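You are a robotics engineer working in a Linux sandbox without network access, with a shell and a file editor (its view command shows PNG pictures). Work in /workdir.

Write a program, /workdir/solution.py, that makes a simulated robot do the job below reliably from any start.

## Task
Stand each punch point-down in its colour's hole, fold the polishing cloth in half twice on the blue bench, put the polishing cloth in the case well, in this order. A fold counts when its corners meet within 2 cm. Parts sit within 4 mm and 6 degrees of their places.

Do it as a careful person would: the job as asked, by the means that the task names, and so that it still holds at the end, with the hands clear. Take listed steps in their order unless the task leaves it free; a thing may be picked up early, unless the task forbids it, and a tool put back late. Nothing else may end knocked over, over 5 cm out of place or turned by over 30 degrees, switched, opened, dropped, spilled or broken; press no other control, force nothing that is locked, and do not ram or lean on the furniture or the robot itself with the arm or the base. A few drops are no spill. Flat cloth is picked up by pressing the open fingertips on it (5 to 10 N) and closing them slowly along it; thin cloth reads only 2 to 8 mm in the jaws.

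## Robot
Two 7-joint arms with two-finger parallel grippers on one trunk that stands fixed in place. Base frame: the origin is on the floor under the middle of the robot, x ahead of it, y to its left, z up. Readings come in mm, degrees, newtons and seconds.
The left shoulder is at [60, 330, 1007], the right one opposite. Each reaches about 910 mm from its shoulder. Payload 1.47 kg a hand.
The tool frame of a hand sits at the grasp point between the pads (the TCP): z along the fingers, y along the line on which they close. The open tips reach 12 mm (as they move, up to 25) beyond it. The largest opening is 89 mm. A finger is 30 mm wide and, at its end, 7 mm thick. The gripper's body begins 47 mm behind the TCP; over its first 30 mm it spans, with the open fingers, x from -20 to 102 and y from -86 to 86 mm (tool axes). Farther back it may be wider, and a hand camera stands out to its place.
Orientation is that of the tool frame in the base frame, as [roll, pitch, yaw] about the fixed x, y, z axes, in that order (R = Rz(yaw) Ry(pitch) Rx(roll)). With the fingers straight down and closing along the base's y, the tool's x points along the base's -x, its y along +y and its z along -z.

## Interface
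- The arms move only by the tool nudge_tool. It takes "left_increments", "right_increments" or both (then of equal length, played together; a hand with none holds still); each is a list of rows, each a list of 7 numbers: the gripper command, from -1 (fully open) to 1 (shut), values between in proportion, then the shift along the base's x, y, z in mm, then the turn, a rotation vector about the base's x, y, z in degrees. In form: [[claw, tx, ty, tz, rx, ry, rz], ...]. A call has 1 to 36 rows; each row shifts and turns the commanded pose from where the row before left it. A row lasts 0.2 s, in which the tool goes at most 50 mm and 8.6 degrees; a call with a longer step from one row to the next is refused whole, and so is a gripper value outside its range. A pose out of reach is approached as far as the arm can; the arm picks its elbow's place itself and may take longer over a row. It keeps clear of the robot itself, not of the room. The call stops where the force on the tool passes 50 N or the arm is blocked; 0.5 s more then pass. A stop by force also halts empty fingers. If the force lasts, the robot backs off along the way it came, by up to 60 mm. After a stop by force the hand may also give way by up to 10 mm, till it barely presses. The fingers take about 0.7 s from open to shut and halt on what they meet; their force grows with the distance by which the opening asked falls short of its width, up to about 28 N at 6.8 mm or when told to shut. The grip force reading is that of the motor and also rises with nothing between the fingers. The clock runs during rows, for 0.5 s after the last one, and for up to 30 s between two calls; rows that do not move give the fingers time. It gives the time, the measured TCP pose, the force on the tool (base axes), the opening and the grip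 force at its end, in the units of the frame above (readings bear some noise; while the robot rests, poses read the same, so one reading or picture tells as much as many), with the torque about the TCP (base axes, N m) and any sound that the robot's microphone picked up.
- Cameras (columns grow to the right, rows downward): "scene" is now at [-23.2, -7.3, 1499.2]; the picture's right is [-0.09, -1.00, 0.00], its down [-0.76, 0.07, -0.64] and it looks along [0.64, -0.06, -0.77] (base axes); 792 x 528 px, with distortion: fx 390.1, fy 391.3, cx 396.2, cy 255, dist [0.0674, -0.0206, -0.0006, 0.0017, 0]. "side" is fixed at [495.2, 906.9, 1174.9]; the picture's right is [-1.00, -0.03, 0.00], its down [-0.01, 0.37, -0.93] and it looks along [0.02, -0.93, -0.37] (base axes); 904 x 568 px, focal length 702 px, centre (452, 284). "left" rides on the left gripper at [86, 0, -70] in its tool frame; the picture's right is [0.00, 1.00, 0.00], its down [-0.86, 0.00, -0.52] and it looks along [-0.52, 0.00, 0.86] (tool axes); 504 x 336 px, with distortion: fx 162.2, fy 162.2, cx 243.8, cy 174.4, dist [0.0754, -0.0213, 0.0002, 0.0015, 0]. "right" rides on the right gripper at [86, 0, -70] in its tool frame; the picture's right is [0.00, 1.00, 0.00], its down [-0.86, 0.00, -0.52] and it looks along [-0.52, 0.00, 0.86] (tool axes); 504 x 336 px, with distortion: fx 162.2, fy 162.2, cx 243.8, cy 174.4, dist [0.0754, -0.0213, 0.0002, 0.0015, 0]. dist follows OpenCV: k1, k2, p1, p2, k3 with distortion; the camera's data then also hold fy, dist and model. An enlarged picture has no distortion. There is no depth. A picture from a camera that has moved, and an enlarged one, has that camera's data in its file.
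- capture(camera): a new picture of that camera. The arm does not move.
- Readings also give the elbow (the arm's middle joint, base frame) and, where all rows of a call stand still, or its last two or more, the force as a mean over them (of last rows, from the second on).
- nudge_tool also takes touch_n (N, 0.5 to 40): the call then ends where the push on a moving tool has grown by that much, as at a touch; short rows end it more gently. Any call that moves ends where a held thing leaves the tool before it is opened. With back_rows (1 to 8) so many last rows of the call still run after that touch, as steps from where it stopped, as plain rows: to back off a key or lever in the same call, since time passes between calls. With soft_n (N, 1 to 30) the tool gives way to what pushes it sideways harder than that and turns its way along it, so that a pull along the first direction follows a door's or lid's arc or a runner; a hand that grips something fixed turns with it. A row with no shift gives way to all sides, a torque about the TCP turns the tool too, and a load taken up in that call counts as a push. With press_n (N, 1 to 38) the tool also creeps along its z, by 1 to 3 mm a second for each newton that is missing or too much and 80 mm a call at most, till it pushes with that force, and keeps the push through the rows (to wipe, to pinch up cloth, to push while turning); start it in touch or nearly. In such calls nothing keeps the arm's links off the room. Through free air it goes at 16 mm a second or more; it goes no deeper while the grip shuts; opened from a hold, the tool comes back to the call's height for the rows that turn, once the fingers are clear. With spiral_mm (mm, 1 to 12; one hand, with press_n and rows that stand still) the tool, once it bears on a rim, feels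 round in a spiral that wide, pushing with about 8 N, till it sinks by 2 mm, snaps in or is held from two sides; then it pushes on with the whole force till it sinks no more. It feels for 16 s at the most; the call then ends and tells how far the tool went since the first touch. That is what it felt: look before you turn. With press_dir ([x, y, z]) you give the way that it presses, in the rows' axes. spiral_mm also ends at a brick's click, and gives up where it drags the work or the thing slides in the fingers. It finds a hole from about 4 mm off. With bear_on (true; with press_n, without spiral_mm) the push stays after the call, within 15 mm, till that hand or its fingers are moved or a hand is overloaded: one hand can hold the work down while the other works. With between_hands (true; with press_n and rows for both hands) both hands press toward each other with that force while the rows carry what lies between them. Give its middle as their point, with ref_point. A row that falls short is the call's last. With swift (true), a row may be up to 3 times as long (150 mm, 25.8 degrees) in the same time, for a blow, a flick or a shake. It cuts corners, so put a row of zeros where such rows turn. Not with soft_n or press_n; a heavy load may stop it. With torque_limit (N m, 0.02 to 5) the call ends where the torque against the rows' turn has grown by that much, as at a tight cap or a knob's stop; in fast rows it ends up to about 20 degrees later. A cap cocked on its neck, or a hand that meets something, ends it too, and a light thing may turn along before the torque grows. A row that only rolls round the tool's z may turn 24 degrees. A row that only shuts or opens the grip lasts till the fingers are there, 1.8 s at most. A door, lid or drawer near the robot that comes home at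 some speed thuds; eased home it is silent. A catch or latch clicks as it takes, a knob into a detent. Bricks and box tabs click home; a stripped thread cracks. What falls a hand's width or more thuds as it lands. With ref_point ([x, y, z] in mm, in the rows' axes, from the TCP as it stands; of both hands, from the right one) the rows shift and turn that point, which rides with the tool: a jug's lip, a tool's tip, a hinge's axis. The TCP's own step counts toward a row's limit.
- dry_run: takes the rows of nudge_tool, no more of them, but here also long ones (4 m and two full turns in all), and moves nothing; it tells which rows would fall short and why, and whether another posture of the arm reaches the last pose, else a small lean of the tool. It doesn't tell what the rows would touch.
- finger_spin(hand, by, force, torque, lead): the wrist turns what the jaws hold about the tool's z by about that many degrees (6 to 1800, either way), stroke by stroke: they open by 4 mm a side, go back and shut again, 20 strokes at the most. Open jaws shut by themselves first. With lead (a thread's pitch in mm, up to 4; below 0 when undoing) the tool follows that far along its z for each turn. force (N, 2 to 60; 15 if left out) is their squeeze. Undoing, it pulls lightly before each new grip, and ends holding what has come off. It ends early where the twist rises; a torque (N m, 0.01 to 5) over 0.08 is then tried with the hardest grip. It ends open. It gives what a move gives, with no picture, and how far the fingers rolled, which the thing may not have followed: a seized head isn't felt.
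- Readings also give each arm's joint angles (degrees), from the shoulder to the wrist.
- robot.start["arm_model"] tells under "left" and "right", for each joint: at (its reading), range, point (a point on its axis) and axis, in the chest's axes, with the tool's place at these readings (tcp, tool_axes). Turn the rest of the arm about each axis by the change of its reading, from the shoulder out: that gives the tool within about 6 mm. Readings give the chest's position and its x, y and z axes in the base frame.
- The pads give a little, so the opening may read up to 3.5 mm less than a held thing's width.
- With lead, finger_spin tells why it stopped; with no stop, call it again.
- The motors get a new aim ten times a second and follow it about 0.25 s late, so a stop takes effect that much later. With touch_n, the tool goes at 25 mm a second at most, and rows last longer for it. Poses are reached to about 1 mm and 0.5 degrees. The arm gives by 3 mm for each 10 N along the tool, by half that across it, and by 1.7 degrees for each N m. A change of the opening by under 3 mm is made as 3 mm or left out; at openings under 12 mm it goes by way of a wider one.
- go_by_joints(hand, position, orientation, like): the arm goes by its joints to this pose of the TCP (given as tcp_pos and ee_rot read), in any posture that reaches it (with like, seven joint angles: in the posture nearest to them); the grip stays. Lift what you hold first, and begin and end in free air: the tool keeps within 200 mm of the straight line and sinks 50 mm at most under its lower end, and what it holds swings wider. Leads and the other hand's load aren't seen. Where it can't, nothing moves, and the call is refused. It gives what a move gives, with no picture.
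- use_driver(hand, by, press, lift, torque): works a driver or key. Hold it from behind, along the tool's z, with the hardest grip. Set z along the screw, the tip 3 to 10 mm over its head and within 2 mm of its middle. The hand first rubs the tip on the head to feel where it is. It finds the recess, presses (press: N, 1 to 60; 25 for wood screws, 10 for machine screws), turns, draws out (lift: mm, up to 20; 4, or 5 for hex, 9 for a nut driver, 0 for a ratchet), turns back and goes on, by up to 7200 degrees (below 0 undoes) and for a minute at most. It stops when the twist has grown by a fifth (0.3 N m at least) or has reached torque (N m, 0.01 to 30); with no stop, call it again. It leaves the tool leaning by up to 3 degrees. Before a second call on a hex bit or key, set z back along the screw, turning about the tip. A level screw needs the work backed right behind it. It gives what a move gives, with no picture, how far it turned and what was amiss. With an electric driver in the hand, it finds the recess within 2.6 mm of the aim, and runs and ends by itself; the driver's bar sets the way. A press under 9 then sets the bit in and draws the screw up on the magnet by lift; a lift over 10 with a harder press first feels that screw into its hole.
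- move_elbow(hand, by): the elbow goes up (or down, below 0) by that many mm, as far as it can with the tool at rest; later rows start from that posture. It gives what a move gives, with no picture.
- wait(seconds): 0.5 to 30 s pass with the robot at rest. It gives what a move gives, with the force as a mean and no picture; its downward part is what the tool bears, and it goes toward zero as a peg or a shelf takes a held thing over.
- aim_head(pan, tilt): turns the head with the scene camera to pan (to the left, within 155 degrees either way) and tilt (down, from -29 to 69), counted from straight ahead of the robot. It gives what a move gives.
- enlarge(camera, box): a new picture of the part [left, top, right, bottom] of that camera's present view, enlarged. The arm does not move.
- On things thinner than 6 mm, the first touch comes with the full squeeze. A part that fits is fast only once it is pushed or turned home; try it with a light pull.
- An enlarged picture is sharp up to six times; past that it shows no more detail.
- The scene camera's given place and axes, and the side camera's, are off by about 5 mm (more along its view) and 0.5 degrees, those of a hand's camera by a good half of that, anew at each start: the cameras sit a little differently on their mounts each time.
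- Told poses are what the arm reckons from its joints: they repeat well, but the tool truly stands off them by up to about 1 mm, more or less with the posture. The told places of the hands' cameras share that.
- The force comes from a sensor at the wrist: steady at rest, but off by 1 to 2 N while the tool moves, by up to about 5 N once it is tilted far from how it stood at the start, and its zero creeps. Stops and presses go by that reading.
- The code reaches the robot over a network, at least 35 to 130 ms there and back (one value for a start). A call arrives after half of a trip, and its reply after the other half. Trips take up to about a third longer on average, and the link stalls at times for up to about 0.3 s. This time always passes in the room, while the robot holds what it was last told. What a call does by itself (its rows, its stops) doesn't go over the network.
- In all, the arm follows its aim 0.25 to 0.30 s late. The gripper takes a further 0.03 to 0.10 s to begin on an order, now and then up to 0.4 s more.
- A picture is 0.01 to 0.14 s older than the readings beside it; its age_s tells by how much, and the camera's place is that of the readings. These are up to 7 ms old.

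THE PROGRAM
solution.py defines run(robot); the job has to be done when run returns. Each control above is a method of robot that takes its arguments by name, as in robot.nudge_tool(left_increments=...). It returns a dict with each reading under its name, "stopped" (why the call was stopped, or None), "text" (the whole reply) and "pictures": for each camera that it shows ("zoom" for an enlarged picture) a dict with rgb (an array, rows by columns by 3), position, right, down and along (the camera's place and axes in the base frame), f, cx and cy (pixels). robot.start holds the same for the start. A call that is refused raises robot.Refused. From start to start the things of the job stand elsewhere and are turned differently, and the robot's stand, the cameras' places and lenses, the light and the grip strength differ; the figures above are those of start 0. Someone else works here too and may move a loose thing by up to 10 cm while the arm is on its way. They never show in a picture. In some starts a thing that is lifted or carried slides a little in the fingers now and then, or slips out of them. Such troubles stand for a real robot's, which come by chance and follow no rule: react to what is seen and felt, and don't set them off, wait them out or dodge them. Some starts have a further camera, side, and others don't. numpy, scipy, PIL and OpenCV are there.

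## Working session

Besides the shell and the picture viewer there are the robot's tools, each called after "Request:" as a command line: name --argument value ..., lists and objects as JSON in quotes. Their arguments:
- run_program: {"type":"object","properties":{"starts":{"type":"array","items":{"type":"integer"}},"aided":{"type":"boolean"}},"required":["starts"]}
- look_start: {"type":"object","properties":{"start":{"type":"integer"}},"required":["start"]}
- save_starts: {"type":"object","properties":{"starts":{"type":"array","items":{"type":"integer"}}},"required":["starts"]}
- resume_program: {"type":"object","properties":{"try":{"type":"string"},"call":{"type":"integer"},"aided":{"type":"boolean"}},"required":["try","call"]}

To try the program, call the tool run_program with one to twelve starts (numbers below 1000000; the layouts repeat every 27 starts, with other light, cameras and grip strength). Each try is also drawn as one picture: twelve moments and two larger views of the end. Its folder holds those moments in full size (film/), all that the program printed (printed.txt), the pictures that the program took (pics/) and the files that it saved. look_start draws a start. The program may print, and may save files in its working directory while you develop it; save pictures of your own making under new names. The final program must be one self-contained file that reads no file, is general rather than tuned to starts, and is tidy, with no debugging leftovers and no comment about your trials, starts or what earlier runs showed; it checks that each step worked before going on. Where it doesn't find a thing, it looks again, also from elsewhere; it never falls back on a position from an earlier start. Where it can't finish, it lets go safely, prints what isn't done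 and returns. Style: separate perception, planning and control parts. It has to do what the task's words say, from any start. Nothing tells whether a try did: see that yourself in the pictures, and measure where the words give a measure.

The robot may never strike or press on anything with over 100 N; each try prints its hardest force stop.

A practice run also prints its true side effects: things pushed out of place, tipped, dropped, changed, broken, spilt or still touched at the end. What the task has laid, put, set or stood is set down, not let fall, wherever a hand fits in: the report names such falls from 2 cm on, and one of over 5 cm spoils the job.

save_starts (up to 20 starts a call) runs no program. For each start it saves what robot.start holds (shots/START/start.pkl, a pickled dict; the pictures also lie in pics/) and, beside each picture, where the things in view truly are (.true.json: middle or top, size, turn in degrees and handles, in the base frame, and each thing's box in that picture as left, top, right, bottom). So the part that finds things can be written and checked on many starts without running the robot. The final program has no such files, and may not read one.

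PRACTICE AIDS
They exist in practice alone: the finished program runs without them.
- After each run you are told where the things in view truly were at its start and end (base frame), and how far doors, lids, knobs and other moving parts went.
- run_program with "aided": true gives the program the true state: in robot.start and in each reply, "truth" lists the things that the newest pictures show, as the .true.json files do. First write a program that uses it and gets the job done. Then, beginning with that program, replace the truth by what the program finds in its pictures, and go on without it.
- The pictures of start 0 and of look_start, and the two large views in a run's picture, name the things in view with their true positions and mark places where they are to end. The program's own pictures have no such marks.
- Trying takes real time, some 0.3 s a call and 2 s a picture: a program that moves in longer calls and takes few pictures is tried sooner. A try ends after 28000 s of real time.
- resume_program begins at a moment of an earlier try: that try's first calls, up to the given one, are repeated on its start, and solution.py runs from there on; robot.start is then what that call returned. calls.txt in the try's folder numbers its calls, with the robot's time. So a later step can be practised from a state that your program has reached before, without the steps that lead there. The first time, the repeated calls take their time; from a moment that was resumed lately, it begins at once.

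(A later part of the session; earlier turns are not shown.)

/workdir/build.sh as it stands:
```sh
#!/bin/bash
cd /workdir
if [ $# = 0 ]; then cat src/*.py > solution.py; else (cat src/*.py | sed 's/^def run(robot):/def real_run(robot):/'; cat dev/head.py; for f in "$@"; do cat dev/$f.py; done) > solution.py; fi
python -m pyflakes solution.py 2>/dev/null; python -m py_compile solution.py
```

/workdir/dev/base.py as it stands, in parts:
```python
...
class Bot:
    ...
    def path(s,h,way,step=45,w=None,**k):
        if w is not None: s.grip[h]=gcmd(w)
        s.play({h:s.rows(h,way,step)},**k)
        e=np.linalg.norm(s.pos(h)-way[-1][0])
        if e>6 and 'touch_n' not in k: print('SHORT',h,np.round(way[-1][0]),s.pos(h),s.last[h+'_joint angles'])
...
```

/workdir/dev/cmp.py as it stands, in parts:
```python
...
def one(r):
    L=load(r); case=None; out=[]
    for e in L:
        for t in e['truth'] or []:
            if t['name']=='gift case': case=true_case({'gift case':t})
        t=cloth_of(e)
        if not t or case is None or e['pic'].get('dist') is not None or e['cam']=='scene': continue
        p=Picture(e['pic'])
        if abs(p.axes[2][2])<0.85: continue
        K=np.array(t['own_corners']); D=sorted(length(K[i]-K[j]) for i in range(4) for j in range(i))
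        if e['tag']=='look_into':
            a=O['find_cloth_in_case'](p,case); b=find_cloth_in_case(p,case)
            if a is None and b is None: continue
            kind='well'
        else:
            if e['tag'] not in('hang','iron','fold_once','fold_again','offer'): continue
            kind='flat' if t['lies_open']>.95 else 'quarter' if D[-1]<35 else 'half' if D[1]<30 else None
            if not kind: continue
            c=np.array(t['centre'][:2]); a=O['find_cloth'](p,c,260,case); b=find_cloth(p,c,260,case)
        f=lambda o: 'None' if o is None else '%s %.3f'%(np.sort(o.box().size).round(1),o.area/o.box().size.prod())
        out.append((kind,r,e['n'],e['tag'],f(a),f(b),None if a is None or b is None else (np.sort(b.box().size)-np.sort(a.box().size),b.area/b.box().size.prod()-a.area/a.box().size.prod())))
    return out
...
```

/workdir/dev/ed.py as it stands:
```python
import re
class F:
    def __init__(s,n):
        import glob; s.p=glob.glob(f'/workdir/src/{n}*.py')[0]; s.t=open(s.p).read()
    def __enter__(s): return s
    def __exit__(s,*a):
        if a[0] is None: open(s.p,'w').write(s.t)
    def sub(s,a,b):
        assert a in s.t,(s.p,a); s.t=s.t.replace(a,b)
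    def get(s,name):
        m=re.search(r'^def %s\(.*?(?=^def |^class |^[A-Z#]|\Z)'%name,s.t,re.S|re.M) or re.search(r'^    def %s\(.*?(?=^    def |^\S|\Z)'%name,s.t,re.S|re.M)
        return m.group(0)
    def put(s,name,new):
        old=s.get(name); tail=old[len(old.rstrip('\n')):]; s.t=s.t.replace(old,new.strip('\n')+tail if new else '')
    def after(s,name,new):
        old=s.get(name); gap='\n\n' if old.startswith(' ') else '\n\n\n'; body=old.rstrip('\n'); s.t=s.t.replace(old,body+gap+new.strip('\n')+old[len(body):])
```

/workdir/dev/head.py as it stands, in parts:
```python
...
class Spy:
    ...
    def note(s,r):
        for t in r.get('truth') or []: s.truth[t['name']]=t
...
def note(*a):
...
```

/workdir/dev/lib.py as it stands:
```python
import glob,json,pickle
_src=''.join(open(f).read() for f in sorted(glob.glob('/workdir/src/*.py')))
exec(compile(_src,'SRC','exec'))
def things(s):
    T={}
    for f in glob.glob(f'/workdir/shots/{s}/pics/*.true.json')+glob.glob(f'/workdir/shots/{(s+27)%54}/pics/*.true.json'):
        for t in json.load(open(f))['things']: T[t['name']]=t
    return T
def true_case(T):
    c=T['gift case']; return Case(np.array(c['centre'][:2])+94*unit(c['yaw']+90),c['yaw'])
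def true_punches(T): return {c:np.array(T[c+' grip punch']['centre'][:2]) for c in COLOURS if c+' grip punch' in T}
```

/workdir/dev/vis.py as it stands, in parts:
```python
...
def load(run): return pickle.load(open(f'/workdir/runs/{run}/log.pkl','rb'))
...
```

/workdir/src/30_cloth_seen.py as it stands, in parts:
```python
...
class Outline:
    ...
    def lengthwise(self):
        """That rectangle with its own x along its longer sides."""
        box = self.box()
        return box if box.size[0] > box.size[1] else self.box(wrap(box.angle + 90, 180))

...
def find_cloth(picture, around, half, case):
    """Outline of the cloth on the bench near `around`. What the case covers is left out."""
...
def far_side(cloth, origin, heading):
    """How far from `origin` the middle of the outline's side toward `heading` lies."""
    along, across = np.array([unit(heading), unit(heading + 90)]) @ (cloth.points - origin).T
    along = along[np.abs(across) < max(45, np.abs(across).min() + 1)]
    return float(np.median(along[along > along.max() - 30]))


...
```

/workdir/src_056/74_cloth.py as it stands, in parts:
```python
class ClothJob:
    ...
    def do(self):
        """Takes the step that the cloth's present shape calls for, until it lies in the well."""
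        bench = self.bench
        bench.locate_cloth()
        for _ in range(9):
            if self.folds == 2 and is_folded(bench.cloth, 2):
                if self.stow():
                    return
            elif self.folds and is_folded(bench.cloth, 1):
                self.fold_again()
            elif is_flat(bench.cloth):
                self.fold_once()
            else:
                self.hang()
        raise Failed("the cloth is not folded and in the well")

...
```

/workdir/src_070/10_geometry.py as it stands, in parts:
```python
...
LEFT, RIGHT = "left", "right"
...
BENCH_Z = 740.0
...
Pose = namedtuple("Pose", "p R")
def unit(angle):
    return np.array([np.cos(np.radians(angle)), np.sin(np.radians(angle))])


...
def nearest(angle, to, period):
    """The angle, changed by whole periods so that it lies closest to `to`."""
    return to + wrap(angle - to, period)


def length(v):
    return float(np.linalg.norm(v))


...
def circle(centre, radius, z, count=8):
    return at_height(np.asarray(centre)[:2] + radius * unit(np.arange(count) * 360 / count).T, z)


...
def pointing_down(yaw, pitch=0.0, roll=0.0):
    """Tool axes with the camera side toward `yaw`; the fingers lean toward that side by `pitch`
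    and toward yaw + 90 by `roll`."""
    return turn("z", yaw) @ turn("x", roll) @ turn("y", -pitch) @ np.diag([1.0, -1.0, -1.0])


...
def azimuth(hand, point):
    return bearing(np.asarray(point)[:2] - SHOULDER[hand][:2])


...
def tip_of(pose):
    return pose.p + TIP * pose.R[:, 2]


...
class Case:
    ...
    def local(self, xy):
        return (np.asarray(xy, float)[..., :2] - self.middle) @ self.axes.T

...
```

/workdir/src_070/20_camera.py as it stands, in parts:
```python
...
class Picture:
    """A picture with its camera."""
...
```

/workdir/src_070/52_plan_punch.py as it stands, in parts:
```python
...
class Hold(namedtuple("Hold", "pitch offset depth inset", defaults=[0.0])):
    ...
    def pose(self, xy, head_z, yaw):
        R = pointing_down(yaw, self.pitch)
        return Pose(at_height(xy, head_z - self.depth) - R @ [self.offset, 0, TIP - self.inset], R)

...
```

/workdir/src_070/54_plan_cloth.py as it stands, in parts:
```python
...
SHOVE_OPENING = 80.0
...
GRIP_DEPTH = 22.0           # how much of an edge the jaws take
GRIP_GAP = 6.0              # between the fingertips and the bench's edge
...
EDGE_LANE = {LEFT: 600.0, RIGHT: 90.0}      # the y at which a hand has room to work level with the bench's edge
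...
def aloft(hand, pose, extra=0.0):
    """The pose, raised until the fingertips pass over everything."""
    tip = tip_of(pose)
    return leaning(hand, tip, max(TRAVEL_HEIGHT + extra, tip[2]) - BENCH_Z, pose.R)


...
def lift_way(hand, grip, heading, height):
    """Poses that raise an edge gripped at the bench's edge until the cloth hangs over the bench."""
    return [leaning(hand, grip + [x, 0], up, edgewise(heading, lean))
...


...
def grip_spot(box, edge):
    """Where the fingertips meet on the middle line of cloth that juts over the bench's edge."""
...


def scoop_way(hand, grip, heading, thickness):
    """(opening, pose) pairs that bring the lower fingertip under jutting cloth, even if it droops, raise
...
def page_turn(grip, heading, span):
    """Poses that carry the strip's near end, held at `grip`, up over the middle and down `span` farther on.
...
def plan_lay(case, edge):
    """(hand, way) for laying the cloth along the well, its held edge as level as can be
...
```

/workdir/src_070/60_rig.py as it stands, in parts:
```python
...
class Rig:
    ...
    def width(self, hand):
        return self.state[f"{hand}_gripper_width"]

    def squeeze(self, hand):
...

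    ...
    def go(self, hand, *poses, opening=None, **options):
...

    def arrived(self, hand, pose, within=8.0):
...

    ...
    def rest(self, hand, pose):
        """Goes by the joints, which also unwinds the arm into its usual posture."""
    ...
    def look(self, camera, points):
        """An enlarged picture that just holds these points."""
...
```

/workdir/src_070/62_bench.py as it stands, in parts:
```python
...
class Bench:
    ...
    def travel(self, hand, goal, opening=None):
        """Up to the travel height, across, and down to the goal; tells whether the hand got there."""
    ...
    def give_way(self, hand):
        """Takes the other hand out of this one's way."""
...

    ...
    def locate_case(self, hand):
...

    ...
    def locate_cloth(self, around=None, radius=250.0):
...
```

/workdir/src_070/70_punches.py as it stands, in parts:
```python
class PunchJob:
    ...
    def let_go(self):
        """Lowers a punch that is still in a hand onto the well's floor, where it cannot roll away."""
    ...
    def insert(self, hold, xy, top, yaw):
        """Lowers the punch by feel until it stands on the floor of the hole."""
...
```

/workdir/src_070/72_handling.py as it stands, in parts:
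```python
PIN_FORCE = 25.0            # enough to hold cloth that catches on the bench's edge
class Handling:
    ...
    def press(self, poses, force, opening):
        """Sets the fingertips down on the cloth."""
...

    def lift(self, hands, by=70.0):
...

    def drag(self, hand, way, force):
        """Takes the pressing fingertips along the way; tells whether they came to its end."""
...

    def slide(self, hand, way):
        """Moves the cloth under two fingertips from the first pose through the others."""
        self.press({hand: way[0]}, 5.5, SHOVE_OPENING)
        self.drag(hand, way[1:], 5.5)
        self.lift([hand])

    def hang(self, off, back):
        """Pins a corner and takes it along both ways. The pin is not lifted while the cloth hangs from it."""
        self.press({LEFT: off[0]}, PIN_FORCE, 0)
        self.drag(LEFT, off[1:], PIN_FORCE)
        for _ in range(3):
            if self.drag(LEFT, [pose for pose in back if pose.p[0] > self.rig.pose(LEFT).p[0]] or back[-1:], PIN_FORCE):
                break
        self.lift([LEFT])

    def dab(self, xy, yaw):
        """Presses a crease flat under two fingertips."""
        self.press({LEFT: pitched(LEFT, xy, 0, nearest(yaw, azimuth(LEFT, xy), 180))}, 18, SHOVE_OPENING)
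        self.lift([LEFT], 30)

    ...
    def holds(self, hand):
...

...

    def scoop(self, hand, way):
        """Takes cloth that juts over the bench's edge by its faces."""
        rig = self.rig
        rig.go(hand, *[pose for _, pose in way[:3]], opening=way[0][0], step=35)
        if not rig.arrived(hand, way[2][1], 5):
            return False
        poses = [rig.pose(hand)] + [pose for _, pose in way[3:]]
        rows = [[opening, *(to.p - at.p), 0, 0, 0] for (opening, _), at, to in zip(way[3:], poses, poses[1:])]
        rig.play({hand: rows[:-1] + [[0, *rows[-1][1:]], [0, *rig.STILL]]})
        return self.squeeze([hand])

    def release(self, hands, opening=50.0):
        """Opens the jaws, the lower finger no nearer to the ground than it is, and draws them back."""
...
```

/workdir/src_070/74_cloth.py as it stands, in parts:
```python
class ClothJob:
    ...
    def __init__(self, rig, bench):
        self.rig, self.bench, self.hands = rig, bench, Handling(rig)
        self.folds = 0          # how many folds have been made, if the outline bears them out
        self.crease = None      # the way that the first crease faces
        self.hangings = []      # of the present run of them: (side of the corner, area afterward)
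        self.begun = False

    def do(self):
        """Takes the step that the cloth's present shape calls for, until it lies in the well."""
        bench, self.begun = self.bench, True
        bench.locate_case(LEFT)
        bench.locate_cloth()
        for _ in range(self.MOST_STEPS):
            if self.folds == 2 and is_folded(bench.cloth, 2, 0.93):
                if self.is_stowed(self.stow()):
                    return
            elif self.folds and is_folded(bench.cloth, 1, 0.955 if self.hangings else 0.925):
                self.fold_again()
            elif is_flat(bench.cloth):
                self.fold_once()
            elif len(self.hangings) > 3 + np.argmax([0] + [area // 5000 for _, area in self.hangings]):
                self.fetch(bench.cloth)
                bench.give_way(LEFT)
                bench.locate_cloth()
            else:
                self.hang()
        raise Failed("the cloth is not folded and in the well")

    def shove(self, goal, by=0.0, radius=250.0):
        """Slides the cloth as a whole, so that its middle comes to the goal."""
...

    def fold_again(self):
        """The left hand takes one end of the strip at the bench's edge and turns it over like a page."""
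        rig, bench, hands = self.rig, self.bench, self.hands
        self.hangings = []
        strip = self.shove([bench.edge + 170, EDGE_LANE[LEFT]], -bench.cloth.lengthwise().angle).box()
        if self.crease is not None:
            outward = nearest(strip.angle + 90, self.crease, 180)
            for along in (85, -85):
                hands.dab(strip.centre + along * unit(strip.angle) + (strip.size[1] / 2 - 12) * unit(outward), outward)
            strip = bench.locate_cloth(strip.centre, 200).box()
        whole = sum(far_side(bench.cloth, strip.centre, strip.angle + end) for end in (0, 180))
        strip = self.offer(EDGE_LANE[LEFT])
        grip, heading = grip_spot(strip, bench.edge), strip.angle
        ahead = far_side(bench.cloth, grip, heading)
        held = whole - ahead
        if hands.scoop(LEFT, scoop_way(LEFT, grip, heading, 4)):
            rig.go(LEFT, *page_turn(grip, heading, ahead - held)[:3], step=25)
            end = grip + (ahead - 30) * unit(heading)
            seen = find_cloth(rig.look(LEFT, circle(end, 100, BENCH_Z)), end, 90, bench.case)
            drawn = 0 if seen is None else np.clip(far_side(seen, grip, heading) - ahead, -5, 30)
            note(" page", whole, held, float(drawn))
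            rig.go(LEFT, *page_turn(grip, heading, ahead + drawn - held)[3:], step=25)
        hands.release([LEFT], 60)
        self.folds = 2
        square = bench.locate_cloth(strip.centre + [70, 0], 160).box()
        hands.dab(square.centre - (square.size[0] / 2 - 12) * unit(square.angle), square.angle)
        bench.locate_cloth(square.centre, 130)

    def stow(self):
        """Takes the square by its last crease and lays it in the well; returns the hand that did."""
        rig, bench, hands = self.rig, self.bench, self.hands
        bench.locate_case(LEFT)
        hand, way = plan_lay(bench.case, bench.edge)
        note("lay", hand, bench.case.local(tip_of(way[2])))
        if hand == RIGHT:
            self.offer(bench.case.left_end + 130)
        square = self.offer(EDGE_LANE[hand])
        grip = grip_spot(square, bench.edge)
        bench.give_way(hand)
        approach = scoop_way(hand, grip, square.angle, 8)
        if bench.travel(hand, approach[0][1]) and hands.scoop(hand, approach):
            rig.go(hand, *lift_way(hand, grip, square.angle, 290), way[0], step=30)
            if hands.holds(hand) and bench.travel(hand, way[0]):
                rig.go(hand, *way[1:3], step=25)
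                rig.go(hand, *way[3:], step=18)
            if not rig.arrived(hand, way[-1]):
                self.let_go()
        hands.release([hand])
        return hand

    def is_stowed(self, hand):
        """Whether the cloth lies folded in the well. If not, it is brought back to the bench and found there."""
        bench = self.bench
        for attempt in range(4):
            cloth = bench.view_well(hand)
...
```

```bash
cd /workdir; python - <<'E'
import sys; sys.path.insert(0,'dev')
from ed import F
with F('60') as f:
    f.after('squeeze','''
    def elbow_swing(self, hand):
        return abs(self.state[f"{hand}_joint angles"][2])
''')
with F('72') as f:
    f.after('lift','''
    def unwind(self, hand, pose):
        """Turns of the tool swing the elbow aside, where the arm can jam; this brings it back, over the pose."""
        if self.rig.elbow_swing(hand) > 25:
            self.rig.rest(hand, aloft(hand, Pose(pose.p, pointing_down(azimuth(hand, pose.p))), 60))
''')
    f.put('slide','''
    def slide(self, hand, way):
        """Moves the cloth under two fingertips from the first pose through the others."""
        self.unwind(hand, way[0])
        self.press({hand: way[0]}, 5.5, SHOVE_OPENING)
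        self.drag(hand, way[1:], 5.5)
        self.lift([hand])
''')
    f.put('hang','''
    def hang(self, off, back):
        """Pins a corner and takes it along both ways. The pin is not lifted while the cloth hangs from it."""
        self.unwind(LEFT, off[0])
        self.press({LEFT: off[0]}, PIN_FORCE, 0)
        self.drag(LEFT, off[1:], PIN_FORCE)
        for aside in (0, 60, -60, 120):
            at = self.rig.pose(LEFT)
            detour = [Pose(at.p + [0, aside, 0], at.R)] if aside else []
            if self.drag(LEFT, detour + [pose for pose in back[:-1] if pose.p[0] > at.p[0]] + back[-1:], PIN_FORCE):
                break
        self.lift([LEFT])
''')
    f.sub('''    def scoop(self, hand, way):
        """Takes cloth that juts over the bench's edge by its faces."""''','''    def scoop(self, hand, way, thickest):
        """Takes cloth that juts over the bench's edge by its faces. Too thick a hold has crumpled it."""''')
    f.sub('''[0, *rig.STILL]]})
        return self.squeeze([hand])''','''[0, *rig.STILL]]})
        return self.squeeze([hand]) and rig.width(hand) < thickest''')
with F('74') as f:
    f.put('offer','''
    def offer(self, lane, depth):
        """Squares the folded cloth, which is that deep, up to the bench's edge, with its near side jutting over it.
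        That side may droop, so the far one is the measure."""
        bench = self.bench
        far = bench.edge - GRIP_GAP - GRIP_DEPTH + depth
        box = bench.cloth.box()
        for _ in range(3):
            box = self.shove([far - box.size[0] / 2, lane], -box.angle, depth / 2 + 60).box()
            note(" offer", box.centre[0] + box.size[0] / 2 - far, box.angle, box.size)
            if abs(box.centre[0] + box.size[0] / 2 - far) < 7 and abs(box.angle) < 5:
                break
        return box

    def take_back(self, hand):
        """Gives up a hold at the bench's edge and slides the cloth onto the bench again."""
        bench = self.bench
        self.hands.release([hand], 70)
        bench.give_way(LEFT)
        self.shove(bench.locate_cloth(bench.cloth.centre).centre + [55, 0])
''')
    f.put('fold_again','''
    def fold_again(self):
        """The left hand takes one end of the strip at the bench's edge and turns it over like a page."""
        rig, bench, hands = self.rig, self.bench, self.hands
        self.hangings = []
        strip = self.shove([bench.edge + 170, EDGE_LANE[LEFT]], -bench.cloth.lengthwise().angle).box()
        if self.crease is not None:
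            outward = nearest(strip.angle + 90, self.crease, 180)
            for along in (85, -85):
                hands.dab(strip.centre + along * unit(strip.angle) + (strip.size[1] / 2 - 12) * unit(outward), outward)
            strip = bench.locate_cloth(strip.centre, 200).box()
        whole = sum(far_side(bench.cloth, strip.centre, strip.angle + end) for end in (0, 180))
        strip = self.offer(EDGE_LANE[LEFT], strip.size[0])
        grip, heading = grip_spot(strip, bench.edge), strip.angle
        ahead = far_side(bench.cloth, grip, heading)
        held = whole - ahead
        if not hands.scoop(LEFT, scoop_way(LEFT, grip, heading, 4), 7.5 + self.refusals):
            return self.take_back(LEFT)
        rig.go(LEFT, *page_turn(grip, heading, ahead - held)[:3], step=25)
        end = grip + (ahead - 30) * unit(heading)
        seen = find_cloth(rig.look(LEFT, circle(end, 100, BENCH_Z)), end, 90, bench.case)
        drawn = 0 if seen is None else np.clip(far_side(seen, grip, heading) - ahead, -5, 30)
        note(" page", whole, held, float(drawn))
        rig.go(LEFT, *page_turn(grip, heading, ahead + drawn - held)[3:], step=25)
        hands.release([LEFT], 60)
        self.folds = 2
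        square = bench.locate_cloth(strip.centre + [70, 0], 160).box()
        hands.dab(square.centre - (square.size[0] / 2 - 12) * unit(square.angle), square.angle)
        bench.locate_cloth(square.centre, 130)
''')
    f.put('stow','''
    def stow(self):
        """Takes the square by its last crease and lays it in the well; tells whether it lies there as it should."""
        rig, bench, hands = self.rig, self.bench, self.hands
        bench.locate_case(LEFT)
        hand, way = plan_lay(bench.case, bench.edge)
        note("lay", hand, bench.case.local(tip_of(way[2])))
        depth = bench.cloth.box().size[0]
        if hand == RIGHT:
            self.offer(bench.case.left_end + 130, depth)
        square = self.offer(EDGE_LANE[hand], depth)
        grip = grip_spot(square, bench.edge)
        bench.give_way(hand)
        approach = scoop_way(hand, grip, square.angle, 8)
        if not (bench.travel(hand, approach[0][1]) and hands.scoop(hand, approach, 9.5 + self.refusals)):
            self.take_back(hand)
            return False
        rig.go(hand, *lift_way(hand, grip, square.angle, 290), way[0], step=30)
        if hands.holds(hand) and bench.travel(hand, way[0]):
            rig.go(hand, *way[1:3], step=25)
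            rig.go(hand, *way[3:], step=18)
        if not rig.arrived(hand, way[-1]):
            self.let_go()
        hands.release([hand])
        return self.is_stowed(hand)
''')
    f.sub("if self.is_stowed(self.stow()):","if self.stow():")
    f.sub("        self.begun = False\n","        self.leeway = 0.0       # how much thicker a hold may be, after some have been given up\n        self.begun = False\n")
    f.sub("self.refusals","self.leeway")
    f.sub("        self.hands.release([hand], 70)\n","        self.leeway += 1.5\n        self.hands.release([hand], 70)\n")
E
grep -n "offer\|scoop" dev/*.py | head
```

```text
dev/c8.py:1:def scoop(b,h,e,n,yaw,inner=63,w=84,press=8,steps=12):
dev/c8.py:11:    scoop(b,h,m,n,yaw); peek(b,'cpinch',m,140); b.cap(h,'cpinch'); m=b.pos(h)[:2]
dev/cmp.py:22:            if e['tag'] not in('hang','iron','fold_once','fold_again','offer'): continue
dev/s1.py:16:    if hand==RIGHT: job.offer(b.case.left_end+130)
dev/s1.py:17:    square=job.offer(EDGE_LANE[hand]); grip=grip_spot(square,b.edge); b.give_way(hand)
dev/s1.py:18:    approach=scoop_way(hand,grip,square.angle,8); b.travel(hand,approach[0][1])
dev/s1.py:20:    hands.scoop(hand,approach); corners_rel('scooped',hand,rig,square.angle,'side')
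dev/s3.py:11:                    GRIP_LEAN[hand]=lean; w=scoop_way(hand,np.array([edge-6,lane]),0,4); w=[p for _,p in w[:3]]; w=[w[0]]+[Pose(p.p-[0,0,10],p.R) for p in w[1:]]; rows=[]
dev/sc.py:17:        square=job.offer(EDGE_LANE[LEFT]); grip=grip_spot(square,b.edge)
```

```bash
cd /workdir; python - <<'E'
import sys; sys.path.insert(0,'dev')
from ed import F
with F('74') as f:
    f.sub('''        self.shove(bench.locate_cloth(bench.cloth.centre).centre + [55, 0])
''','''        bench.locate_cloth(bench.cloth.centre)
        if hand == RIGHT:
            self.shove([bench.cloth.centre[0], bench.case.left_end + 130])
        self.shove(bench.cloth.centre + [55, 0])
''')
E
python - <<'E'
import sys; sys.path.insert(0,'dev')
from lib import *
def note(*a): pass
for s in range(40):
    st=pickle.load(open(f'shots/{s}/start.pkl','rb')); T=things(s)
    if 'polishing cloth' not in T or 'gift case' not in T: print(s,'-'); continue
    c=find_cloth(Picture(st['pictures']['scene']),[620,300],560,true_case(T))
    print(s,None if c is None else (round(length(c.centre-T['polishing cloth']['centre'][:2])),round(c.area/295**2,2)),end='; ')
E
./build.sh all; cat dev/all.py
```

```text
0 (20, 0.35); 1 (12, 0.38); 2 (1, 0.39); 3 (5, 0.37); 4 (15, 0.39); 5 (16, 0.37); 6 (12, 0.38); 7 (5, 0.39); 8 (51, 0.21); 9 (7, 0.4); 10 (13, 0.39); 11 (12, 0.43); 12 (9, 0.37); 13 (3, 0.41); 14 (7, 0.38); 15 (4, 0.39); 16 (13, 0.38); 17 (9, 0.36); 18 (5, 0.39); 19 (9, 0.37); 20 (13, 0.33); 21 (14, 0.39); 22 (13, 0.41); 23 (13, 0.32); 24 (9, 0.38); 25 (13, 0.43); 26 (5, 0.35); 27 (7, 0.37); 28 (10, 0.38); 29 (21, 0.37); 30 (22, 0.37); 31 (5, 0.39); 32 (13, 0.36); 33 (21, 0.37); 34 (20, 0.35); 35 (20, 0.34); 36 (19, 0.37); 37 (16, 0.39); 38 (6, 0.42); 39 (11, 0.39); def trial(S):
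    real_run(S)
```

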